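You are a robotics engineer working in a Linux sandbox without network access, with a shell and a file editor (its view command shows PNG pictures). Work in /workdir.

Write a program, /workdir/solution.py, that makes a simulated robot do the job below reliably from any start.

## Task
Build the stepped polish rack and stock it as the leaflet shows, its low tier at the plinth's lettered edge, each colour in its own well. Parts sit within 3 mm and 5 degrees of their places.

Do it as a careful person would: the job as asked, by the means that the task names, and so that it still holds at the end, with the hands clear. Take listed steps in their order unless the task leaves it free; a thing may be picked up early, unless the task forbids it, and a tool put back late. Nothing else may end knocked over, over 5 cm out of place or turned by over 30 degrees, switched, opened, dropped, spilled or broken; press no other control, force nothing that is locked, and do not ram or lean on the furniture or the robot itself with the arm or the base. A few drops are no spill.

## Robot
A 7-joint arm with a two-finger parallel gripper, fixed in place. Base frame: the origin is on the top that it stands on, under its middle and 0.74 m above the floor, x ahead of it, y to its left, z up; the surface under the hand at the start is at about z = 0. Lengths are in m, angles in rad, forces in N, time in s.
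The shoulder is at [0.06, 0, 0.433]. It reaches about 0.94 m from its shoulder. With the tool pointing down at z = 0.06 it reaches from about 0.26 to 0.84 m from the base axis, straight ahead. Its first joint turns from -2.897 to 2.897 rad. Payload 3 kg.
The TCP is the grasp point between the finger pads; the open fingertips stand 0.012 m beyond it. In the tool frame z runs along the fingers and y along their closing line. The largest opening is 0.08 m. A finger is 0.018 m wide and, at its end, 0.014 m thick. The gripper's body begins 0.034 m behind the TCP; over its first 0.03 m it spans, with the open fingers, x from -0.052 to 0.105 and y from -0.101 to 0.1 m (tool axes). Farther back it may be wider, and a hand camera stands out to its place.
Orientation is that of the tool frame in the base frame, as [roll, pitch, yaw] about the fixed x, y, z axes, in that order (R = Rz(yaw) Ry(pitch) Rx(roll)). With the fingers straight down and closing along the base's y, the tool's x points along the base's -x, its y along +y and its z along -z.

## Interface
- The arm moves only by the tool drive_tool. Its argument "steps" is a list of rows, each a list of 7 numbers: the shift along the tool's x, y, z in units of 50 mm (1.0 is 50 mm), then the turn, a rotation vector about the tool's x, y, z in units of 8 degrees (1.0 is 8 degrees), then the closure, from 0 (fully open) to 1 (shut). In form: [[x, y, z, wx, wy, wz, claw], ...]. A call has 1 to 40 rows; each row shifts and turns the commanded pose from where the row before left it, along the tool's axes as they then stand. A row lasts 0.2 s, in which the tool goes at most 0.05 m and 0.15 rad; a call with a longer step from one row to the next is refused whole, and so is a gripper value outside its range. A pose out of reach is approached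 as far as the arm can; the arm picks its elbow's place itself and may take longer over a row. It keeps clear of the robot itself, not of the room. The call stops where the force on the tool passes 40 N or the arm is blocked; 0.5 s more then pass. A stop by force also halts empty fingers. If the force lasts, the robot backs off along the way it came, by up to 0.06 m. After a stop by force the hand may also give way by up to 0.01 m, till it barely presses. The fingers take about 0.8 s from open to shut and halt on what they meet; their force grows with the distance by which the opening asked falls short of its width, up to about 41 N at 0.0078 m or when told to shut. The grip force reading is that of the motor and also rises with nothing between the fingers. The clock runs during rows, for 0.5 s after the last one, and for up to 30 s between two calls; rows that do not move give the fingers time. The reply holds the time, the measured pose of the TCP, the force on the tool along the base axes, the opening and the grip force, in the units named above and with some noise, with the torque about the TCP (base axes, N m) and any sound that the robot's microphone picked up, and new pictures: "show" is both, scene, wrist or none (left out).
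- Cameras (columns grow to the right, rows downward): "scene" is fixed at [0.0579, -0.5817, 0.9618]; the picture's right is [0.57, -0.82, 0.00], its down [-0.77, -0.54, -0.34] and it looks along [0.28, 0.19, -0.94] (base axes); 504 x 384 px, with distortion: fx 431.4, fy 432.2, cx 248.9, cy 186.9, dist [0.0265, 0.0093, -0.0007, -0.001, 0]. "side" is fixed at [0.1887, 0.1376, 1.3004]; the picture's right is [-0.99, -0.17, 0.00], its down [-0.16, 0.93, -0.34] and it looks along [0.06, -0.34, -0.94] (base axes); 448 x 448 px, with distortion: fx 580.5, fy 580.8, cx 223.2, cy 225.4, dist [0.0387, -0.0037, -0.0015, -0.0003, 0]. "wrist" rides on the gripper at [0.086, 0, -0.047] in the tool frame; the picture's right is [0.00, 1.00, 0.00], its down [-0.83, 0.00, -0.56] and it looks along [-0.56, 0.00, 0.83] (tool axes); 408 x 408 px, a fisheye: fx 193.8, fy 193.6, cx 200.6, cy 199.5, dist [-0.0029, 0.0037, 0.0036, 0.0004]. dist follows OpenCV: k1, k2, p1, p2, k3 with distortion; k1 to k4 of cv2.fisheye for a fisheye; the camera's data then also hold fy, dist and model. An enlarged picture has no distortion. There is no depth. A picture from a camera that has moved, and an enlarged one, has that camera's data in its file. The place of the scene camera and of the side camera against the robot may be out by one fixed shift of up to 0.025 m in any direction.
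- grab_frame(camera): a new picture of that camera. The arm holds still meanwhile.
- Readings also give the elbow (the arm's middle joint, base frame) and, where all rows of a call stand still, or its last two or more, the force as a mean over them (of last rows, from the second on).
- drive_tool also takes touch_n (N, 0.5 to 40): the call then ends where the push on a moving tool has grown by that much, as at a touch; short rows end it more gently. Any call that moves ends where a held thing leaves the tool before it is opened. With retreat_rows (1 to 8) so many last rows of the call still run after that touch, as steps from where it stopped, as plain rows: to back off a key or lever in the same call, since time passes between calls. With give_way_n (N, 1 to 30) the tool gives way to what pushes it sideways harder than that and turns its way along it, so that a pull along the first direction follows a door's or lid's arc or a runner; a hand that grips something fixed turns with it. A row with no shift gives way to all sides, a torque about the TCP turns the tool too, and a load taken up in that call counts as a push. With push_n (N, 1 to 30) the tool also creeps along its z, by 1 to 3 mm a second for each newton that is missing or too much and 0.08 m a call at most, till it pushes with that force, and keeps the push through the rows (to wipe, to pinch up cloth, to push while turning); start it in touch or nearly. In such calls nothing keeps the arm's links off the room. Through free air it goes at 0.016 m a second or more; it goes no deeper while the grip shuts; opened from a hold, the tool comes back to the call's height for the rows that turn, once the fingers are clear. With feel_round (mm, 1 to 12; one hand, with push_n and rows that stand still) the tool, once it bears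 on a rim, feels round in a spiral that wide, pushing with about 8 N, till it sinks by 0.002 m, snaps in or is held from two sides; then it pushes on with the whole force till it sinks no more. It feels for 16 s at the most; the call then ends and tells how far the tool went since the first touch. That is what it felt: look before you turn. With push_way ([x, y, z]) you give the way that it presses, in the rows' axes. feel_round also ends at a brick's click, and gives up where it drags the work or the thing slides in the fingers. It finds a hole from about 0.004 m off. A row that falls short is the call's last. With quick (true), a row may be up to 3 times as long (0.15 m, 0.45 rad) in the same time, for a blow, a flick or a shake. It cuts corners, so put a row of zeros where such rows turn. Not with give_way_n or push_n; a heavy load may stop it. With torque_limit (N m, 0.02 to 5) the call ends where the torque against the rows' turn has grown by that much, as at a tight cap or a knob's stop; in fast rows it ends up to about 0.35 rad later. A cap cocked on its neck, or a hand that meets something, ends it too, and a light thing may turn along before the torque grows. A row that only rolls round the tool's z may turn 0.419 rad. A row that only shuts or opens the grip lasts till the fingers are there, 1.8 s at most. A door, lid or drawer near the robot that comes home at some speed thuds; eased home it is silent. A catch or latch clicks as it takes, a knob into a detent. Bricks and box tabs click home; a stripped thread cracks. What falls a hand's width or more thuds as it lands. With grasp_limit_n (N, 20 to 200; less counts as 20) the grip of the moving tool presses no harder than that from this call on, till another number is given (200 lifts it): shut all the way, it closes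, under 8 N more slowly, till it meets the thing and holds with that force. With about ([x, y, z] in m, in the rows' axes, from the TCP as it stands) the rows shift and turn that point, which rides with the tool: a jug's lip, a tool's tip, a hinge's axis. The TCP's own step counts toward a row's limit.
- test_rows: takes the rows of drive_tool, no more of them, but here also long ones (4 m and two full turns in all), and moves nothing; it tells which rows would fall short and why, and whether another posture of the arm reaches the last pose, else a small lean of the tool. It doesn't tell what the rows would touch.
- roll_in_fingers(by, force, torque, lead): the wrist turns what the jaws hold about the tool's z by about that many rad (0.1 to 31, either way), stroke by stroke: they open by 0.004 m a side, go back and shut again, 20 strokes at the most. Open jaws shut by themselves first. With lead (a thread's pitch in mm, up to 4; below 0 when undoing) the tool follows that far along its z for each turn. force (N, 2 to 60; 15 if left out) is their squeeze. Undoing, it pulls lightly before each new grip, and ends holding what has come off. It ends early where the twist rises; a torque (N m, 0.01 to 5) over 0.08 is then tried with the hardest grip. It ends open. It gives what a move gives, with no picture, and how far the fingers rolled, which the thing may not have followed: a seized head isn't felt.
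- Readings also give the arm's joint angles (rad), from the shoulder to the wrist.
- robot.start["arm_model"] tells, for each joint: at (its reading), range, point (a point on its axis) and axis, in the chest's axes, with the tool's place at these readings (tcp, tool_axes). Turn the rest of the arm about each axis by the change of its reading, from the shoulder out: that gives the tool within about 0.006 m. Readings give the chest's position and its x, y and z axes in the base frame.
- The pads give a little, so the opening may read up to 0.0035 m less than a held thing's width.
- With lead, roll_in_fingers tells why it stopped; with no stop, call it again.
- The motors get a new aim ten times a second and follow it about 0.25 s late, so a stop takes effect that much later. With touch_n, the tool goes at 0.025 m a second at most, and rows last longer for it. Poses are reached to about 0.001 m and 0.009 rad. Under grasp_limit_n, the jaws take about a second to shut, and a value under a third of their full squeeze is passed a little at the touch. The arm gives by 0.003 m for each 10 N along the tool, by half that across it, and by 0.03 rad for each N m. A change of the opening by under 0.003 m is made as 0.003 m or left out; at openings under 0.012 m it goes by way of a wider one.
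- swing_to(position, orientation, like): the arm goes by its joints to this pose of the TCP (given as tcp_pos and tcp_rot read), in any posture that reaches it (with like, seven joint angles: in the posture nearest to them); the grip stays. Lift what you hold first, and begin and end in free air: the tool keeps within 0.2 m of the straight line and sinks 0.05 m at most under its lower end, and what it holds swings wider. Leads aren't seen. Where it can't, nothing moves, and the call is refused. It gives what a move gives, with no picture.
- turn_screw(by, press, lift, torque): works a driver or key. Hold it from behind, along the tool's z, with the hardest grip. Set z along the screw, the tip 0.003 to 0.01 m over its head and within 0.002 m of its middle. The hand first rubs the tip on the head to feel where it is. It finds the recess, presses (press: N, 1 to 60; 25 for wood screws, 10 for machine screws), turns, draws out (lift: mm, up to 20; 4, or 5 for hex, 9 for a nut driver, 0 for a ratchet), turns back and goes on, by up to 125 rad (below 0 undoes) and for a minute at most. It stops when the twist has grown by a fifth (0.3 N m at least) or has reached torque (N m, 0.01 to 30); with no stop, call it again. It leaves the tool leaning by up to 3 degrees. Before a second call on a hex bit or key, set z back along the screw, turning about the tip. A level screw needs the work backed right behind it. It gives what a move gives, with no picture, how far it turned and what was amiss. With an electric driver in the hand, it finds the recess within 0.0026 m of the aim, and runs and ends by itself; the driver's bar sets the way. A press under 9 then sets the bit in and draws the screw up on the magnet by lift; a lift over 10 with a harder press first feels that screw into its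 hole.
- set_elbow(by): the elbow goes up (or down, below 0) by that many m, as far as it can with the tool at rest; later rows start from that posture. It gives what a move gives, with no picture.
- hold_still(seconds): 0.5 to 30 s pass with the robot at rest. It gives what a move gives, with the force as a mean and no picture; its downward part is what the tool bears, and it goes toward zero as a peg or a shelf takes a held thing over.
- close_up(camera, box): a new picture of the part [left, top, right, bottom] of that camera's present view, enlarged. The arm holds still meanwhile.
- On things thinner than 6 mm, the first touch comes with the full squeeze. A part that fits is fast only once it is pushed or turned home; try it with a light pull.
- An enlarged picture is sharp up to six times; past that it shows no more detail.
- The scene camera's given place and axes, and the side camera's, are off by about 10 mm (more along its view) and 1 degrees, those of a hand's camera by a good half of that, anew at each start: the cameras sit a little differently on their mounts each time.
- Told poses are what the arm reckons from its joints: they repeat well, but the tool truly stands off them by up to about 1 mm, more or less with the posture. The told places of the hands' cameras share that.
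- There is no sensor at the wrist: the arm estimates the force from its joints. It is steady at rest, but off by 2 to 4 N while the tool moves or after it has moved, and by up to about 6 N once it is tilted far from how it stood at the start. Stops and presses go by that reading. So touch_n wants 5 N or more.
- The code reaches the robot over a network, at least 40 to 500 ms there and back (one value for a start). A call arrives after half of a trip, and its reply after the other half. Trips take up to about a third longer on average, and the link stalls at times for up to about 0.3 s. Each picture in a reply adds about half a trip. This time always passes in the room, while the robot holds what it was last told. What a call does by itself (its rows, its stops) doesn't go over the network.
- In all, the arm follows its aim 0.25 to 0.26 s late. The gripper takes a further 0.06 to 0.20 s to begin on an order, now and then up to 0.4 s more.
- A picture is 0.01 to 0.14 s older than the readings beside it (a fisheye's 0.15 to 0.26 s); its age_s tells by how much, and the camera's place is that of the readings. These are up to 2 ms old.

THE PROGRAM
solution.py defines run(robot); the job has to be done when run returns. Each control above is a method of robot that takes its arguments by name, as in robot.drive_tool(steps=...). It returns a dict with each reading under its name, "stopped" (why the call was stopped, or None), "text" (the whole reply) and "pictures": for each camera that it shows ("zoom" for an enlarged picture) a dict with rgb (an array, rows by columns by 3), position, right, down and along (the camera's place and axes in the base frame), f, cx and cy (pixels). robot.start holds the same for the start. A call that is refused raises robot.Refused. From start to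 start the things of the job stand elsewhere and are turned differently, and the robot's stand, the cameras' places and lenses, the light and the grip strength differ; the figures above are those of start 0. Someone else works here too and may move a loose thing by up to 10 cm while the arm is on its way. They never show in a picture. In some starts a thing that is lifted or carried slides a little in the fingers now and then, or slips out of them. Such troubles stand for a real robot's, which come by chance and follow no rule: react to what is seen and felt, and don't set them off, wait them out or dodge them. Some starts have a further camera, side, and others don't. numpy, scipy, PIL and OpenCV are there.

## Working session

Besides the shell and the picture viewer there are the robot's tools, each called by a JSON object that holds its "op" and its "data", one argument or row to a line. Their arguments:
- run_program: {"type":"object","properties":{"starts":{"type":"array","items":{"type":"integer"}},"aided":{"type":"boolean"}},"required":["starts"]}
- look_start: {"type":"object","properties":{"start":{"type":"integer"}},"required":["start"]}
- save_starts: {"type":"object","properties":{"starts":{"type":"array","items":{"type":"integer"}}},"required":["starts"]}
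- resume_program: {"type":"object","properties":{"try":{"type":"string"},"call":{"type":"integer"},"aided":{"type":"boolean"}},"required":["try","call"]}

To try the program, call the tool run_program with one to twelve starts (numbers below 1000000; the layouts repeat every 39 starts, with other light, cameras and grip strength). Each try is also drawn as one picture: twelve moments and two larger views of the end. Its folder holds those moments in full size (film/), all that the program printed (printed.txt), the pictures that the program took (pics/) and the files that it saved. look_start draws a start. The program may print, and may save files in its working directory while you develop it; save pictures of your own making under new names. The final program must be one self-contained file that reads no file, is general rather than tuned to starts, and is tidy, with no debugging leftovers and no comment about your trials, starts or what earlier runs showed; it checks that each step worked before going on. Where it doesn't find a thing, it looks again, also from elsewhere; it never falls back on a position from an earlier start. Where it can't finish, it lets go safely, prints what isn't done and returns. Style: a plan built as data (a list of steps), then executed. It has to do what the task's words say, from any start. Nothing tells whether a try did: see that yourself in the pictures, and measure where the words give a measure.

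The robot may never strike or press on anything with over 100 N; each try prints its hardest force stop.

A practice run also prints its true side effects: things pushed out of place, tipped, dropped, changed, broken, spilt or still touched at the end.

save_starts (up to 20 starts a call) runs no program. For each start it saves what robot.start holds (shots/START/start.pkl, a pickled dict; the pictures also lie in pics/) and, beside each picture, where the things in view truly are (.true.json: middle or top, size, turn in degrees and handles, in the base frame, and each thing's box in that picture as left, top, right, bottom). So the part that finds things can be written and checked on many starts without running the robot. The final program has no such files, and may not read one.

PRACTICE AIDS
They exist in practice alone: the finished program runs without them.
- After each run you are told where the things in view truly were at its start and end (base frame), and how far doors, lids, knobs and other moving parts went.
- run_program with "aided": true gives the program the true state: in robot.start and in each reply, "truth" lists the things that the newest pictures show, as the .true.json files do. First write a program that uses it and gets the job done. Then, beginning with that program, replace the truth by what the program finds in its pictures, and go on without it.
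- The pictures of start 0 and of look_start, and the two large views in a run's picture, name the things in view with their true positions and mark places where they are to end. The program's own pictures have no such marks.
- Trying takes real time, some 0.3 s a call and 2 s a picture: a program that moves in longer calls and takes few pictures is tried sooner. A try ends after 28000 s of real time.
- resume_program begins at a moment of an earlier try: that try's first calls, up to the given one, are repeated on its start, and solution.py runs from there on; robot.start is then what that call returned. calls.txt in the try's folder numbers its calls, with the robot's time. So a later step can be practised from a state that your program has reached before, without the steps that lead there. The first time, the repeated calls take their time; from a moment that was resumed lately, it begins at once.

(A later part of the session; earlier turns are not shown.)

```bash
cd /workdir; cat src/c_vision.py src/d_finding.py
```

```text
# ---------------------------------------------------------------- pictures

MOUNT = shift(0.0858, 0, -0.0474) @ np.array(
    [[0, -0.8271, -0.5620, 0], [1, 0, 0, 0], [0, -0.5620, 0.8271, 0], [0, 0, 0, 1]])


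def hand_outline(opening):
    """Boxes in the tool's axes that hide things from the hand camera."""
    boxes = [box((-0.04, 0.0185), (-0.11, 0.11), (-0.1, -0.034))]
    for sign in (1, -1):
        inner = opening / 2 - 0.002
        boxes.append(box((-0.011, 0.011), (sign * inner, sign * (inner + 0.018)), (-0.012, 0.014)))
        boxes.append(box((-0.012, 0.012), (sign * (inner + 0.002), sign * (inner + 0.024)), (-0.022, -0.006)))
        boxes.append(box((-0.013, 0.013), (sign * (inner + 0.002), sign * (inner + 0.03)), (-0.05, -0.016)))
    return boxes


def hidden(points, eye, boxes, slack=0.0):
    """Which points lie behind any of the boxes, as seen from eye."""
    if not len(boxes) or not len(points):
        return np.zeros(len(points), bool)
    boxes = np.array(boxes)
    way = points - eye
    way = np.where(np.abs(way) < 1e-9, 1e-9, way)[:, None]
    low, high = (boxes[:, 0] + slack - eye) / way, (boxes[:, 1] - slack - eye) / way
    enter, leave = np.minimum(low, high).max(2), np.maximum(low, high).min(2)
    return ((enter < leave) & (enter < 1) & (leave > 0)).any(1)


class View:
    """One picture of the hand camera; mount is the shared correction of that camera's told pose."""

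    def __init__(self, picture, opening, mount):
        axes = np.array([picture["right"], picture["down"], picture["along"]], float).T
        left, _, right = np.linalg.svd(axes)
        self.told = shift(*picture["position"])
        self.told[:3, :3] = left @ right
        self.tool = self.told @ inverse(MOUNT)
        self.mount = mount
        self.sag = np.eye(4)
        self.rgb = np.asarray(picture["rgb"])
        self.image = self.rgb.astype(np.float32)
        self.size = np.array(self.rgb.shape[1::-1])
        self.focal = np.array([picture["f"], picture.get("fy", picture["f"])], float)
        self.centre = np.array([picture["cx"], picture["cy"]], float) - 0.5
        self.bend = np.array(picture["dist"], float) if picture.get("model") == "fisheye" else None
        self.screens = [(self.tool, hand_outline(opening), 0.0)]

    @property
    def pose(self):
        return self.told @ self.sag @ self.mount.pose

    def _spread(self, angle):
        return 1 + np.polyval(np.r_[self.bend[::-1], 0], angle ** 2)

    def pixels(self, points):
        local = carry(inverse(self.pose), points)
        if self.bend is None:
            flat = local[..., :2] / np.maximum(local[..., 2:], 1e-6)
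        else:
            across = np.linalg.norm(local[..., :2], axis=-1, keepdims=True) + 1e-12
            angle = np.arctan2(across, local[..., 2:])
            flat = local[..., :2] / across * angle * self._spread(np.minimum(angle, 1.3))
        return flat * self.focal + self.centre

    def rays(self, pixels):
        """Unit directions in the camera's axes."""
        flat = (np.asarray(pixels, float) - self.centre) / self.focal
        if self.bend is None:
            return unit(np.concatenate([flat, np.ones_like(flat[..., :1])], -1))
        spread = np.linalg.norm(flat, axis=-1, keepdims=True) + 1e-12
        angle = spread
        for _ in range(5):
            angle = spread / self._spread(angle)
        return np.concatenate([flat / spread * np.sin(angle), np.cos(angle)], -1)

    def framed(self, pixels, border=3):
        inside = ((pixels > border) & (pixels < self.size - 1 - border)).all(-1)
        if self.bend is not None:
            inside &= np.linalg.norm(pixels - self.centre, axis=-1) < 0.515 * self.size[0] - border
        return inside

    def sees(self, points, bodies=()):
        """Which points are in the picture and hidden neither by the hand nor by the bodies."""
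        seen = self.framed(self.pixels(points))
        eye = self.pose[:3, 3]
        for pose, boxes, slack in self.screens + [(b.pose, b.shape.screens, 0.5 * MM) for b in bodies]:
            back = inverse(pose)
            seen[seen] = ~hidden(carry(back, points[seen]), carry(back, eye), boxes, slack)
        return seen

    def colours(self, pixels):
        flat = pixels.reshape(-1, 2).astype(np.float32)
        padded = np.resize(flat, (-(-len(flat) // 512), 512, 2))
        found = cv2.remap(self.image, padded, None, cv2.INTER_LINEAR, borderMode=cv2.BORDER_REPLICATE)
        return found.reshape(-1, 3)[:len(flat)].reshape(*pixels.shape[:-1], 3)


# ---------------------------------------------------------------- fitting edges

@dataclass(eq=False)
class Body:
    shape: Shape
    pose: np.ndarray
    colour: str = ""
    support: float = 0.0
    evidence: float = 0.0
    views: tuple = ()
    astray: bool = False

    @property
    def place(self):
        return carry(self.pose, self.shape.middle)

    @property
    def holders(self):
        """The holder on its tray that a loose part of this kind stands in, if it is upright."""
        return [Body(self.shape.holder, self.pose)] if self.shape.holder and self.pose[2, 2] > 0.99 and not self.astray else []


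@dataclass(eq=False)
class Freedom:
    """Bodies that move as one about a frame, and how far (six deviations in its axes) they may."""
    bodies: list
    frame: np.ndarray
    spread: np.ndarray
    moved: np.ndarray = field(default_factory=lambda: np.zeros(6))


def trace(view, body, scene, reach):
    """Looks for the body's edges within reach (m) of where they should be in the view."""
    eye = view.pose[:3, 3]
    points, tangents, bright, weight, tinted = body.shape.edges(carry(inverse(body.pose), eye))
    points, tangents, bright = carry(body.pose, points), tangents @ body.pose[:3, :3].T, bright @ body.pose[:3, :3].T
    sight = unit(points - eye)
    keep = view.sees(points, scene) & (np.abs(dot(sight, tangents)) < 0.985) & (weight > 0)
    if keep.sum() < 3:
        return None
    points, tangents, bright, weight, tinted, sight = (a[keep] for a in (points, tangents, bright, weight, tinted, sight))
    at = view.pixels(points)
    along = unit(view.pixels(points + 0.1 * MM * tangents) - at)
    across = along[:, ::-1] * (1, -1)
    scale = np.abs(dot(view.pixels(points + 0.1 * MM * unit(np.cross(sight, tangents))) - at, across)) / (0.1 * MM)
    polarity = np.sign(dot(view.pixels(points + 0.1 * MM * bright) - at, across))
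    window = np.clip(reach * scale, 1.5, 30)
    steps = np.arange(-math.ceil(window.max()) - 4, math.ceil(window.max()) + 4.1, 0.5)
    spots = at[:, None] + steps[:, None] * across[:, None]
    stride = np.clip(0.5 * MM * scale, 0.6, 2.5)[:, None, None] * along[:, None]
    profile = sum(view.colours(spots + k * stride) for k in (-1, 0, 1)) / 3
    slope = 2 * ndimage.gaussian_filter1d(profile, 1.8, axis=1, order=1, mode="nearest")
    middle = np.abs(steps) <= 3
    slope /= profile[:, middle].mean((1, 2))[:, None, None] + 15
    tint = np.linalg.norm(slope - slope.mean(2, keepdims=True), axis=2)
    light = slope.mean(2) * polarity[:, None]
    strength = np.where(polarity[:, None] != 0, light, np.hypot(slope.mean(2), 1.5 * tint))
    strength = np.where(tinted[:, None], np.hypot(0.25 * slope.mean(2), 2 * tint), strength)
    peaks = (strength >= np.roll(strength, 1, 1)) & (strength > np.roll(strength, -1, 1))
    peaks &= (np.abs(steps) <= window[:, None]) & view.framed(spots, 1)
    merit = peaks * np.maximum(strength, 0) ** 0.7 * np.exp(-0.7 * (steps / window[:, None]) ** 2)
    rows, best = np.arange(len(points)), np.clip(merit.argmax(1), 1, len(steps) - 2)
    before, top, after = (strength[rows, best + k] for k in (-1, 0, 1))
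    found = steps[best] + 0.25 * (before - after) / np.minimum(before - 2 * top + after, -1e-9)
    clear = np.clip((top - 0.012) / 0.05, 0, 1) * (merit.max(1) > 0)
    found = np.where(clear > 0, found, 0.0)
    planes = unit(np.cross(view.rays(at + found[:, None] * across) @ view.pose[:3, :3].T, tangents))
    return dict(points=points, planes=planes, miss=dot(planes, points - eye), scale=scale,
                weight=weight, clear=clear, at=at, found=at + found[:, None] * across, keep=keep)


def _lever(edges, frame):
    """How the misses change as the points make a small motion in the axes of frame."""
    moment = np.cross(edges["points"] - frame[:3, 3], edges["planes"])
    return np.c_[edges["planes"] @ frame[:3, :3], moment @ frame[:3, :3]]


def fit(freedoms, views, scene=(), reaches=(4, 2.5, 1.5, 1, 0.7), mount=None):
    """Moves the bodies till their edges lie on those in the views; with mount, calibrates the camera too."""
    moving = [b for f in freedoms for b in f.bodies]
    scene = moving + [b for b in scene if b not in moving]
    stations = []
    if mount is not None:
        for view in views:
            if not any(gap(view.told, group[0].told)[0] < MM for group in stations):
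                stations.append([v for v in views if gap(view.told, v.told)[0] < MM])
    size = 6 * (len(freedoms) + (len(stations) + 1 if mount is not None else 0))
    for reach in np.array(reaches) * MM:
        traced = [(i, b, v, trace(v, b, scene, reach)) for i, f in enumerate(freedoms) for b in f.bodies for v in views]
        traced = [t for t in traced if t[3] is not None]
        if not traced:
            break
        levers = []
        for i, _, view, edges in traced:
            lever = np.zeros((len(edges["miss"]), size))
            lever[:, 6 * i:6 * i + 6] = _lever(edges, freedoms[i].frame)
            if mount is not None:
                k = len(freedoms) + next(k for k, group in enumerate(stations) if view in group)
                lever[:, 6 * k:6 * k + 6] = lever[:, -6:] = -_lever(edges, view.pose)
            levers.append(lever)
        lever = np.vstack(levers)
        miss, scale, weight, clear = (np.concatenate([t[3][key] for t in traced]) for key in ("miss", "scale", "weight", "clear"))
        noise = np.hypot(0.3 / scale, 0.06 * MM)
        spread, moved = [f.spread for f in freedoms], [f.moved for f in freedoms]
        if mount is not None:
            spread += [STATION_SPREAD] * len(stations) + [MOUNT_SPREAD]
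            moved += [offset(np.eye(4), group[0].sag) for group in stations] + [offset(np.eye(4), mount.pose)]
        stiffness, moved = np.concatenate(spread) ** -2.0, np.concatenate(moved)
        step = np.zeros(size)
        for tolerance in (0.7, 0.45, 0.3, 0.2, 0.2):
            width = np.maximum(tolerance * reach, 1.5 * noise)
            trust = 0.15 * weight * clear / noise ** 2 / (1 + ((miss + lever @ step) / width) ** 2) ** 2
            weighted = lever.T * trust
            step = -np.linalg.solve(weighted @ lever + np.diag(stiffness), weighted @ miss + stiffness * moved)
        steps = step.reshape(-1, 6)
        for freedom, six in zip(freedoms, steps):
            motion = freedom.frame @ nudge(six) @ np.linalg.inv(freedom.frame)
            freedom.frame, freedom.moved = motion @ freedom.frame, freedom.moved + six
            for body in freedom.bodies:
                body.pose = motion @ body.pose
        if mount is not None:
            mount.pose = mount.pose @ nudge(steps[-1])
            for group, six in zip(stations, steps[len(freedoms):]):
                for view in group:
                    view.sag = view.sag @ nudge(six)
    for body in moving:
        judge(body, views, scene)


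def judge(body, views, scene):
    """Notes on the body how many edge samples should show, and the share of them that do."""
    hits = total = 0.0
    for view in views:
        edges = trace(view, body, scene, 1.5 * MM)
        if edges is not None:
            close = np.abs(edges["miss"]) < np.maximum(0.5 * MM, 0.7 / edges["scale"])
            hits += np.sum(edges["weight"] * close * (edges["clear"] > 0.15))
            total += np.sum(edges["weight"])
    body.support, body.evidence = hits / (total + 3), total


def spread(shifts, turns):
    """Six deviations from shifts in mm and turns in degrees."""
    return np.r_[np.broadcast_to(shifts, 3) * MM, np.broadcast_to(turns, 3) * DEG]


STATION_SPREAD = spread(0.4, 0.06)
MOUNT_SPREAD = spread((5, 5, 9), 0.6)


def wide(views):
    """The whole pictures among the views."""
    return [view for view in views if view.bend is not None]


# ---------------------------------------------------------------- finding things

# Tones by hue and its leeway (degrees), range of saturation, and range of log brightness against a tier's white.
TONES = {"red": (31, 11, (0.5, 9), (-9, 9)), "orange": (55, 8, (0.58, 9), (-9, 9)), "yellow": (83, 9, (0.46, 9), (-9, 9)),
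         "green": (157, 22, (0.25, 9), (-9, 9)), "teal": (-154, 18, (0.28, 9), (-9, 9)), "blue": (-108, 15, (0.47, 9), (-9, 9)),
         "purple": (-59, 18, (0.28, 9), (-9, 9)), "pink": (3, 18, (0.17, 0.5), (-0.85, 9)), "black": (0, 999, (-9, 0.25), (-9, -1.2)),
         "wood": (68, 14, (0.22, 9), (-9, 9)), "brass": (75, 14, (0.2, 9), (-0.9, 9)), "white": (0, 999, (-9, 0.17), (-0.6, 9))}
CELL = 2.5 * MM
THIRDS = np.full((1, 3), 1 / 3)


def tone_of(rgb, name):
    """How well colours, with white at one, match a tone: from 0 to 1."""
    def within(value, limits, softness):
        return np.clip(0.5 + np.minimum(value - limits[0], limits[1] - value) / softness, 0, 1)

    hue, leeway, saturation, brightness = TONES[name]
    red, green, blue = np.moveaxis(np.log(rgb + 0.03), -1, 0)
    a, b = (red - green) / math.sqrt(2), (red + green - 2 * blue) / math.sqrt(6)
    return (within(wrap(np.arctan2(b, a) - hue * DEG) / DEG, (-leeway, leeway), 8) * within(np.hypot(a, b), saturation, 0.14)
            * within((red + green + blue) / 3, brightness, 0.35))


class Chart:
    """Views laid over one another on level planes, in a square of cells round a centre, with a margin to it.
    The edges of known bodies are left out."""

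    def __init__(self, views, centre, reach, white, margin=0.14, known=()):
        self.views, self.white = views, np.float32(white)
        self.count, self.margin = int(2 * reach / CELL), int(margin / CELL)
        self.corner = np.asarray(centre[:2]) - reach
        self.layers, self.tones = {}, {}
        self.masks = []
        for view in views:
            pixels = np.stack(np.meshgrid(*(np.arange(1.5, side, 4) for side in view.size)), -1)
            clear = view.sees(carry(view.pose, view.rays(pixels.reshape(-1, 2)))).reshape(pixels.shape[:2])
            mask = cv2.resize(ndimage.binary_erosion(clear, border_value=1).astype(np.float32), tuple(view.size))
            for body in known:
                points = carry(body.pose, body.shape.edges(carry(inverse(body.pose), view.pose[:3, 3]))[0])
                for pixel in view.pixels(points[view.sees(points, known)]).round().astype(int).tolist():
                    cv2.circle(mask, pixel, 2, 0, -1)
            self.masks.append(mask)

    def layer(self, z):
        """The views' colours and shares at this height, and the mean maps of their edges."""
        if z not in self.layers:
            steps = np.arange(-self.margin, self.count + self.margin) * CELL
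            points = np.stack(np.meshgrid(self.corner[0] + steps, self.corner[1] + steps, [z], indexing="ij"), -1)[:, :, 0]
            colours, shares, edges = [], [], 0
            for view, mask in zip(self.views, self.masks):
                pixels = view.pixels(points).astype(np.float32)
                sight = view.pose[:3, 3] - points
                sharpness = np.clip(view.focal[0] * CELL * sight[..., 2] / dot(sight, sight), 0, 1.5).astype(np.float32)
                shares.append(cv2.remap(mask, pixels, None, cv2.INTER_LINEAR) * sharpness ** 2)
                smooth = cv2.GaussianBlur(view.rgb, (0, 0), max(0.3, 0.3 * view.focal[0] * CELL / max(sight[0, 0, 2], 0.05)))
                colours.append(cv2.remap(smooth, pixels, None, cv2.INTER_LINEAR))
                gx, gy = np.gradient(cv2.GaussianBlur(np.log(colours[-1] / self.white + 0.1), (0, 0), 0.6), axis=(0, 1))
                lx, ly, xx, yy, xy = (cv2.transform(part, THIRDS) for part in (gx, gy, gx * gx, gy * gy, gx * gy))
                size, energy = np.sqrt(lx * lx + ly * ly + 0.1 ** 2), xx + yy + 0.05 ** 2
                edges = edges + shares[-1] * np.array([lx / size, ly / size, (xx - yy) / energy, 2 * xy / energy])
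            total = sum(shares) + 0.1
            self.layers[z] = colours, [(share / total).astype(np.float16) for share in shares], edges / total
        return self.layers[z]

    def tone(self, z, name):
        if (z, name) not in self.tones:
            colours, shares, _ = self.layer(z)
            self.tones[z, name] = sum(s * tone_of(c / self.white, name) for c, s in zip(colours, shares)).astype(np.float32)
        return self.tones[z, name]

    def sweep(self, shape, rest, colour, count):
        """The count likeliest poses of a shape that rests in this way, with their scores."""
        def height(point):
            return round((point[2] + TRAY_FLOOR / 2) / 0.004) * 0.004

        above = carry(inverse(rest), EZ * 10)
        points, tangents, bright, weight, _ = shape.edges(above)
        steepest = 0.1 if np.abs(rest[2, :3]).max() > 0.999 else 0.85
        keep = np.flatnonzero((np.abs(tangents @ rest[2, :3]) < steepest) & (weight > 0) & ~hidden(points, above, shape.screens, 0.5 * MM))
        keep = keep[::max(1, len(keep) // 50)]
        worth = (0.3 if shape is BOTTLE else 0.6 if shape.patches else 1.0) * weight[keep] / weight[keep].sum()
        points, spin_flat = carry(rest, points[keep]), rest[0, :3] + 1j * rest[1, :3]
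        terms = []
        for point, along, lit, w in zip(points, tangents[keep] @ spin_flat, bright[keep] @ spin_flat, worth):
            maps, across = self.layer(height(point))[2], 1j * along / abs(along)
            pair, phase, power = (maps[:2], across * np.sign((lit / across).real), 1) if lit else (maps[2:], across ** 2, 2)
            terms += [(point, pair[0], w * phase, power), (point, pair[1], -1j * w * phase, power)]
        for point, tone, w in shape.patches:
            point = carry(rest, point)
            terms.append((point, self.tone(height(np.maximum(point, 0)), colour if tone == "polish" else tone), w, 0))
        points, charts, phases, powers = zip(*terms)
        spots, phases, powers = np.array(points) @ (1, 1j, 0) / CELL, np.array(phases), np.array(powers)
        radius = np.linalg.norm(carry(rest, shape.corners)[:, :2], axis=1).max()
        yaws = [0.0] if radius < 0.02 else np.linspace(0, 2 * math.pi, int(2 * math.pi * radius / 0.006), endpoint=False)
        best, best_yaw = np.zeros((2, self.count, self.count), np.float32)
        for yaw in yaws:
            spun = np.round(spots * np.exp(1j * yaw)) + self.margin * (1 + 1j)
            cells = np.clip([spun.real, spun.imag], 0, 2 * self.margin).astype(int).T.tolist()
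            score = np.zeros_like(best)
            for (i, j), chart, w in zip(cells, charts, (phases * np.exp(1j * yaw * powers)).real.tolist()):
                cv2.scaleAdd(chart[i:i + self.count, j:j + self.count], w, score, score)
            best_yaw[score > best] = yaw
            best = np.maximum(best, score)
        peaks = np.argwhere((best == cv2.dilate(best, np.ones((13, 13)))) & (best > 0.1))
        peaks = sorted(map(tuple, peaks), key=lambda peak: -best[peak])[:count]
        return [(level(*(self.corner + np.array(peak) * CELL), 0, best_yaw[peak]) @ rest, float(best[peak])) for peak in peaks]


def upright(body, shifts, turns):
    """Lets a body move about the upright axes through its middle."""
    return Freedom([body], shift(*body.place), spread(shifts, turns))


def overlap(body, others):
    """Whether so much of a body lies within others that it cannot be a thing of its own."""
    points = carry(body.pose, body.shape.samples[::3, :3])
    balls = np.c_[points, np.full(len(points), 3 * MM)][:, None]
    return np.mean(Solids([(b.pose, b.shape.solids) for b in others]).gap_to_balls(balls) < 0) > 0.5


def colour_share(bottle, views, scene, white):
    """How much of what shows of a bottle's belly has its colour."""
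    points = carry(bottle.pose, np.vstack([circle(0.0105, z, 12) for z in (0.012, 0.026)]))
    screens = [b for b in scene if b is not bottle] + [Body(Shape("cap", BOTTLE.screens[1::2]), bottle.pose)]
    shown = np.vstack([view.colours(view.pixels(points))[view.sees(points, screens)] for view in views])
    return tone_of(shown / white, bottle.colour).sum() / (len(shown) + 1)
```

```bash
cd /workdir; cat src/g_plan.py src/h_bench.py
```

```text
# ---------------------------------------------------------------- ways to hold the parts

@dataclass(eq=False)
class Grasp:
    """The tool's pose in a part's axes, the width it holds, the opening it comes with, and what speaks against it."""
    pose: np.ndarray
    width: float
    opening: float
    cost: float
    rough: bool = False


@dataclass(eq=False)
class Kind:
    """How one kind of part is handled: its grasps, the turns that leave it alike, how deep it goes in, where it waits
    over its seat, its points that are worth a close look, and how far (degrees) it tends to turn between the pads."""
    shape: Shape
    grasps: list
    twins: list
    depth: float
    hover: tuple
    marks: list
    play: tuple


def spins(count):
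    return [turn(EZ * 2 * math.pi * k / count) for k in range(count)]


def leaning(place, azimuth, pitch=0, roll=0):
    return aim(place, azimuth * DEG, pitch * DEG, roll * DEG)


def grazing(rest, point, azimuth, pitch, clear):
    """The tool, in the axes of a resting part, with its lowest fingertips at a point but just clear of the floor."""
    tool = leaning((0, 0, 0), azimuth, pitch)
    tip = carry(tool, (-0.009 * np.clip(pitch / 15, -1, 1), 0, 0.012))
    tool[:3, 3] = *(carry(rest, point) - tip)[:2], clear - carry(tool, fingertips(0))[:, 2].min()
    return inverse(rest) @ tool


def raising(rest, point, foot, pitch, clear):
    """A grazing tool that leans so that the lying part can be stood up with the direction foot pointing down."""
    azimuth = math.atan2(*(rest[:3, :3] @ foot)[1::-1]) / DEG
    return grazing(rest, point, azimuth + 180 * (pitch < 0), pitch, clear)


def side_grasps():
    by_faces = [Grasp(leaning((0, 0.034, 0.088), azimuth, pitch), 2 * SIDE_HALF, 0.024, cost + (pitch / 25) ** 2)
                for azimuth, cost in ((-90, 0), (90, 1.5)) for pitch in (0, 10, -10, 20, -20, 30, -30)]
    return by_faces + [Grasp(raising(rest, (0, STEP_RUN, 0.086), -EZ, pitch, MM), STEP_RUN, 0.062, cost)
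                       for rest in SIDE.falls for pitch, cost in ((-32, 4), (45, 5), (35, 6))]


def tier_grasps():
    across = [Grasp(grazing(np.eye(4), (x * MM, 0, 0), azimuth, pitch, MM), 2 * TIER_Y, 0.053, (x / 30) ** 2 + (pitch / 15) ** 2)
              for x in (0, 20, -20, 40, -40) for azimuth in (0, 180) for pitch in (0, 12, -12, 25)]
    by_wells = [Grasp(leaning((0, WELL_Y, TIER_TOP - (8.5 - abs(pitch) / 8) * MM), azimuth, pitch) @ shift(z=-0.012),
                      0.067, 0.076, 4 + (pitch / 30) ** 2, abs(pitch) > 10)
                for azimuth in (-90, 90) for pitch in (0, 8, -8, -15, -20, -25, -30)]
    by_an_end = [Grasp(raising(rest, (0.08 * end, 0, 0), -end * EX, pitch, MM), width, width + 0.01, 8, True)
                 for rest, width in zip(TIER.rests + TIER.falls, [2 * TIER_Y] * 2 + [TIER_TOP] * 2)
                 for end in (1, -1) for pitch in (45, -35)]
    return across + by_wells + by_an_end


def rail_grasps():
    by_bar = [Grasp(leaning((x * MM, 0, BAR_HEIGHT), 0, pitch, roll) @ shift(z=-reach * MM), 2 * BAR_RADIUS, 0.014,
                    (x / 15) ** 2 + (pitch / 8) ** 2 + (roll / 6) ** 2 + reach / 8)
              for x in range(-30, 46, 15) for pitch in (0, 12, -12) for roll in (0, 5, -5, 10, -10) for reach in (0, 4, 7.5)]
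    return by_bar + [Grasp(raising(RAIL.falls[0], (x, 0, 0.023), -EZ, pitch, 0.2 * MM), 2 * BAR_RADIUS, 0.016, cost)
                     for x in (-LEG_X, LEG_X) for pitch, cost in ((-33, 4), (45, 6))]


def bottle_grasps():
    return ([Grasp(leaning((0, 0, 0.057), 0, pitch), 2 * CAP_RADIUS, 0.025, (pitch / 30) ** 2, pitch < -12)
             for pitch in (0, 15, -10, 30, -25)]
            + [Grasp(raising(BOTTLE.rests[1], (0, 0, 0.052), -EZ, pitch, 1.5 * MM), 2 * CAP_RADIUS, 0.028, cost, True)
               for pitch, cost in ((45, 3), (-33, 4))])


SIDES = Kind(SIDE, side_grasps(), spins(1), SLOT_DEPTH, (0.03, 0, 0.025), [pin_foot(0), pin_foot(1)], (0.03, 2.5, 0.1))
TIERS = Kind(TIER, tier_grasps(), spins(1), PIN_HEIGHT, (0, -0.01, 0.04), [(x, 0, TIER_TOP) for x in (-0.075, 0.075)], (0.5, 2.5, 0.5))
RAILS = Kind(RAIL, rail_grasps(), spins(2), LEG_DEPTH, (0, 0, 0.022), [(x, 0, 0.028) for x in (-LEG_X, LEG_X)], (1, 0.7, 0.3))
BOTTLES = Kind(BOTTLE, bottle_grasps(), spins(24), WELL_DEPTH, (0, 0, 0.025), [(0, 0, 0.03)], (0.3, 0.6, 0.3))


# ---------------------------------------------------------------- the plan

@dataclass(eq=False)
class Step:
    """A part to be fitted. Each mate names a host, a point of the host, and the point of the part that goes there."""
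    name: str
    kind: Kind
    mates: list
    colour: str = ""

    @property
    def sort(self):
        return self.kind.shape, self.colour

    @property
    def hosts(self):
        return list(dict.fromkeys(host for host, _, _ in self.mates))

    @property
    def needs(self):
        """The steps that must be done first; among the rails and among the bottles the order is free."""
        return [step.name for step in PLAN[:PLAN.index(self)] if step.kind is not self.kind or self.kind in (SIDES, TIERS)]


TIER_NAMES = ["low tier", "middle tier", "top tier"]
SIDE_PLACES = {"left side": -SIDE_X, "right side": SIDE_X}
COLOURS = [["red", "orange", "yellow"], ["green", "teal", "blue"], ["purple", "pink", "black"]]

PLAN = (
    [Step(name, SIDES, [("plinth", (x, y, PLINTH_TOP - SLOT_DEPTH), (0, y, 0)) for y in (-0.06, 0.06)])
     for name, x in SIDE_PLACES.items()]
    + [Step(tier, TIERS, [(side, pin_foot(k), (x, 0, 0)) for side, x in SIDE_PLACES.items()])
       for k, tier in enumerate(TIER_NAMES)]
    + [Step(f"rail of the {tier}", RAILS, [(tier, (x, LEG_Y, TIER_TOP - LEG_DEPTH), (x, 0, 0)) for x in (-LEG_X, LEG_X)])
       for tier in TIER_NAMES]
    + [Step(f"{colour} bottle", BOTTLES, [(tier, (x, WELL_Y, TIER_TOP - WELL_DEPTH), (0, 0, 0))], colour)
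       for tier, row in zip(TIER_NAMES, COLOURS) for x, colour in zip((-WELL_X, 0, WELL_X), row)]
)

HOMES = {"plinth": np.zeros(3)}
for planned in PLAN:
    HOMES[planned.name] = np.mean([HOMES[host] + point - np.array(own) for host, point, own in planned.mates], 0)


# ---------------------------------------------------------------- what is known of the work place

# For each shape: how many there are, the least score in a sweep and the least support of a fit.
STOCK = {PLINTH: (1, 0.4, 0.7), LEAFLET: (1, 0.3, 0.7), TIER: (3, 0.55, 0.62), SIDE: (2, 0.65, 0.5), RAIL: (3, 0.85, 0.33),
         BOTTLE: (1, 0.5, 0.45)}
SORTS = [(shape, "") for shape in STOCK if shape is not BOTTLE] + [(BOTTLE, colour) for row in COLOURS for colour in row]


class Bench:
    """The things that have been seen: loose ones, the one in hand, and by name those that make up the rack."""

    def __init__(self):
        self.loose, self.held, self.built = [], None, {}
        self.fixtures, self.vacated, self.balks, self.phantoms, self.ghosts = [], [], [], [], []
        self.last_seen = {}
        self.rack_lost = False
        self.white = np.full(3, 170.0)
        self.ground = [np.array([0.39, 0.0, 0.0])]

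    @property
    def bodies(self):
        return self.loose + list(self.built.values())

    def all_of(self, shape, colour=""):
        return [b for b in self.bodies + [self.held] if b and b.shape is shape and b.colour == colour]

    def missing(self):
        return [sort for sort in SORTS if len(self.all_of(*sort)) < STOCK[sort[0]][0]]

    def room(self, *without):
        self.ghosts = [b for b in self.ghosts if (b.shape, b.colour) in self.missing()]
        return Room([b for b in self.bodies + self.fixtures + self.ghosts if b not in without], self.ground, self.balks)

    def lose(self, body, lingers=True):
        """Forgets where a thing is. Till it is found again the arm keeps off its last place, if it may linger there."""
        self.last_seen[body.shape, body.colour] = body.place
        self.ghosts = [b for b in self.ghosts if (b.shape, b.colour) in self.missing()] + [replace(body)] * lingers
        self.loose = [b for b in self.loose if b is not body]
        self.built = {name: b for name, b in self.built.items() if b is not body}

    def pick_up(self, part):
        self.loose.remove(part)
        self.held = part
        self.fixtures += part.holders
        if part.pose[2, 2] > 0.99 and not part.astray:
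            self.vacated.append(Body(part.shape, part.pose))

    # ---- the rack

    def seat(self, step):
        """Where a step's part belongs, going by its hosts."""
        targets = np.array([carry(self.built[host].pose, point) for host, point, _ in step.mates])
        own = np.array([point for _, _, point in step.mates])
        yaw = yaw_of(self.built[step.hosts[0]].pose)
        if len(own) > 1:
            yaw = math.atan2(*(targets[1] - targets[0])[1::-1]) - math.atan2(*(own[1] - own[0])[1::-1])
        return level(*targets.mean(0), yaw) @ shift(*-own.mean(0))

    def seated(self, step, views):
        """The step's part if the views show it in its seat, or None."""
        seat, shape = self.seat(step), step.kind.shape
        part = Body(shape.close, seat, step.colour)
        scene = [b for b in self.bodies if b is not self.built.get(step.name)]
        fit([Freedom([part], seat @ shift(*shape.middle), spread((1, 1, 0.7), 1.5))], views, scene, (3, 2, 1.5, 1, 0.7))
        off = np.linalg.norm((part.place - carry(seat, shape.middle)) * (1, 1, 0.6))
        say("   seated?", step.name, offset(seat, part.pose) * 1000, "%.2f %.0f" % (part.support, part.evidence))
        if (part.support > 0.45 and off < 2.5 * MM and part.pose[2, 2] > math.cos(4 * DEG)
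                and (not step.colour or colour_share(part, views, scene, self.white) > 0.1)):
            return Body(shape, seat, step.colour)
        return None

    def place_rack(self, pose):
        for name, body in self.built.items():
            body.pose = level(*pose[:2, 3], 0, yaw_of(pose)) @ shift(*HOMES[name])

    def fit_rack(self, views, leeway, reaches, screens=()):
        """Fits the rack as one piece; tells what share of its edges then show."""
        plinth, rack = self.built["plinth"], [b for b in self.built.values() if b.shape in (PLINTH, SIDE, TIER)]
        self.place_rack(plinth.pose)
        freedom = Freedom(rack, plinth.pose, spread((leeway, leeway, 0.6), (0.03, 0.03, leeway / 2)))
        fit([freedom], views, self.bodies + list(screens), reaches)
        for name, body in self.built.items():
            body.pose = plinth.pose @ shift(*HOMES[name])
        return sum(b.support * b.evidence for b in rack) / (sum(b.evidence for b in rack) + 1e-9)

    def measure_rack(self, views, hosts=(), screens=()):
        """Finds the rack near its known place, and the hosts within their play; notes if it is not there."""
        before = self.built["plinth"].pose
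        share = self.fit_rack(views, 1, (2.5, 1.5, 1), screens)
        if share < 0.65:
            near = self.built["plinth"].pose
            wider = self.fit_rack(views, 5, (8, 6, 4, 2.5, 1.5, 1), screens)
            if wider < share + 0.08:
                self.place_rack(near)
                wider = self.fit_rack(views, 1, (1,), screens)
            share = wider
        say("   rack share %.2f" % share)
        self.rack_lost = share < 0.45
        if self.rack_lost:
            self.place_rack(before)
        elif hosts:
            fit([upright(self.built[name], (0.5, 0.5, 0.2), (0.1, 0.1, 0.3)) for name in hosts], views, self.bodies + list(screens), (1.5, 1, 0.7, 0.7))

    def find_rack(self, views):
        """Looks for the rack, as far as it is built, all round its last place."""
        self.measure_rack(views)
        if self.rack_lost:
            before = self.built["plinth"].pose
            whole = Shape("rack", [solid + HOMES[name] for name, b in self.built.items() for solid in b.shape.screens])
            for name, body in self.built.items():
                whole.include(body.shape, HOMES[name])
            for pose, _ in Chart(wide(views), before[:3, 3], 0.2, self.white).sweep(whole, np.eye(4), "", 4):
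                self.place_rack(min((pose @ end for end in spins(2)), key=lambda pose: gap(before, pose)[1]))
                self.measure_rack(views)
                if not self.rack_lost:
                    self.ground += list(carry(self.built["plinth"].pose, PLINTH.corners))
                    return
            self.place_rack(before)

    # ---- loose things

    def settle(self, shape, colour, pose, views):
        """The body that fits the views best near a pose, on the top or on a tray."""
        scene = [b for b in self.bodies if np.linalg.norm(b.place - pose[:3, 3]) < 0.3]
        ends = spins(2) if shape is TIER else [shift(x) for x in (0, -0.006, 0.006)] if shape is RAIL else spins(1)
        floors = [TRAY_FLOOR] if shape is RAIL and pose[2, 2] > 0.9 else [0, TRAY_FLOOR]
        tried = [Body(shape, shape.lowered(pose, floor) @ end, colour) for floor in floors for end in ends]
        for body in tried:
            fit([upright(body, (4, 4, 0.3), (0.05, 0.05, 3))], views, scene + body.holders, (5, 4, 2.5, 1.5, 1))
        return max(tried, key=lambda body: body.support)

    def refitted(self, part, shape, views, reaches):
        """A copy of a loose part, fitted afresh to the views."""
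        scene = [b for b in self.bodies if b is not part] + part.holders
        floors = [0, TRAY_FLOOR] if part.shape is BOTTLE and not part.astray else [part.shape.underside(part.pose)]
        leeway = (4, 3) if part.astray else ((4, 4, 0.5), (0.1, 0.1, 3))
        strays = (0, -0.006, 0.006, -0.012, 0.012) if shape is RAIL.close else (0,)
        tried = [Body(shape, shape.lowered(part.pose, floor) @ shift(stray), part.colour) for floor in floors for stray in strays]
        for body in tried:
            fit([upright(body, *leeway)], views + list(part.views), scene, reaches)
            judge(body, views, scene + [body])
        return max(tried, key=lambda body: body.support - 10 * np.linalg.norm((body.place - part.place)[:2]))

    def confirm(self, part, views):
        """Fits a part to near views; tells whether it is there, and forgets it if not."""
        body = self.refitted(part, part.shape.close, views, (6, 4, 2.5, 1.5, 1, 0.7))
        others = [b for b in self.bodies if b is not part]
        there = body.support > 0.4 and (not part.colour or colour_share(body, views, others, self.white) > 0.1)
        say("   confirm", (body.place - part.place) * 1000, "%.2f" % body.support, part.colour and "%.2f" % colour_share(body, views, others, self.white))
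        if there:
            part.pose = body.pose
        else:
            self.phantoms.append(part)
            self.lose(part)
        return there

    def review(self, views, but=None):
        """Checks the loose things near the camera and forgets those that the views show to be gone; tells if any are."""
        count = len(self.loose)
        for part in [b for b in self.loose if b.shape is not LEAFLET and b is not but]:
            if min(np.linalg.norm((part.place - view.pose[:3, 3])[:2]) for view in views) < 0.2:
                body = self.refitted(part, part.shape, views, (4, 2.5, 1.5))
                say("   review", part.shape.name, part.colour, (body.place - part.place) * 1000, "%.2f %.0f" % (body.support, body.evidence))
                if body.support < 0.25 and body.evidence > 0.3 * len(part.shape.samples):
                    self.lose(part)
        return len(self.loose) < count

    def admit(self, body, views, least_support):
        """Takes a body for a missing thing, if it is a good likeness and nothing else is known to be there."""
        disproved = sum(b.shape is body.shape and np.linalg.norm(b.place - body.place) < 0.008 for b in self.phantoms) > 1
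        if (body.support > least_support and (body.shape, body.colour) in self.missing() and not disproved and not overlap(body, self.bodies)
                and (not body.colour or colour_share(body, views, self.bodies, self.white) > 0.15)):
            self.loose.append(body)

    def discover(self, views, centre, reach, sorts=SORTS, sure=0.0):
        """Adds the missing things that the views show resting in their usual way within reach of a centre."""
        sorts = [sort for sort in self.missing() if sort in sorts]
        chart = Chart(wide(views), centre, reach, self.white, 0.27 if (LEAFLET, "") in sorts else 0.14)
        for shape, colour in sorts:
            count, least_score, least_support = STOCK[shape]
            found = [(score, self.settle(shape, colour, pose, views)) for rest in shape.rests
                     for pose, score in chart.sweep(shape, rest, colour, count + 1) if score > least_score]
            for _, body in sorted(found, key=lambda pair: -pair[0] - pair[1].support):
                self.admit(body, views, max(least_support, sure))

    def rummage(self, views, centre, reach, sort):
        """Bodies of a sort that the views may show within reach of a centre, however they lie or lean; the likeliest first."""
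        shape, colour = sort
        scene = [b for b in self.bodies if np.linalg.norm((b.place - centre)[:2]) < reach + 0.15]
        top = max([0.03] + [carry(b.pose, b.shape.corners)[:, 2].max() for b in scene if b.shape in (PLINTH, TIER, SIDE) and shape is not SIDE])
        chart = Chart(wide(views), centre, reach, self.white, 0.11, scene)
        guesses = [guess for lean in shape.leans for floor in np.arange(-0.004, top + 0.004, 0.014)
                   for guess in chart.sweep(shape, shape.lowered(lean @ shift(*-shape.middle), floor), colour, 2)]
        bodies, begun = [], []
        for pose, _ in sorted(guesses, key=lambda guess: -guess[1]):
            body = Body(shape, pose, colour, astray=True)
            if len(begun) < 24 and sum(np.linalg.norm(body.place - place) < 0.02 for place in begun) < 6 and not overlap(body, scene):
                begun.append(body.place)
                for end in spins(2) if shape is TIER else spins(1):
                    bodies.append(replace(body, pose=pose @ end))
                    fit([upright(bodies[-1], 6, 10)], views, scene, (6, 5, 4, 2.5, 1.5, 1))
        bodies = [b for b in bodies if not overlap(b, scene) and shape.underside(b.pose) > -0.006]
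        return sorted(bodies, key=lambda body: -body.support * body.evidence / (body.evidence + 40))

    def add_landmarks(self, view):
        """Adds the plinth and the tiers that one view shows, however far off the camera's told pose is."""
        chart = Chart([view], view.pose[:3, 3], 0.42, self.white)
        for shape, floor in ((PLINTH, 0), (TIER, TRAY_FLOOR)):
            count, least_score, least_support = STOCK[shape]
            for pose, score in chart.sweep(shape, np.eye(4), "", count):
                body = Body(shape, shift(z=floor) @ pose)
                if score > least_score and (shape, "") in self.missing() and not overlap(body, self.bodies):
                    trial = Body(shape, body.pose)
                    fit([upright(trial, (10, 10, 12), (1, 1, 3))], [view], (), (6, 4, 2.5, 1.5, 1))
                    if trial.support > least_support:
                        self.loose.append(body)

    def calibrate(self, views, mount, reaches):
        """Finds how the camera sits on the hand from the plinth and the tiers, and what white looks like."""
        marks = [b for b in self.bodies if b.shape in (PLINTH, TIER)]
        for body in marks:
            body.pose = level(*body.pose[:2, 3], 0 if body.shape is PLINTH else TRAY_FLOOR, yaw_of(body.pose))
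        fit([upright(b, (20, 20, 0.3 if b.shape is PLINTH else 2), (0.05, 0.05, 5)) for b in marks], views, self.bodies, reaches, mount)
        spots = [carry(b.pose, (x, y, TIER_TOP)) for b in self.all_of(TIER) for x in (-0.07, -0.0235, 0.0235, 0.07) for y in (-0.006, 0.006)]
        if spots:
            shown = [view.colours(view.pixels(np.array(spots)))[view.sees(np.array(spots), self.bodies)] for view in views]
            self.white = np.median(np.vstack(shown + [self.white]), 0)
```

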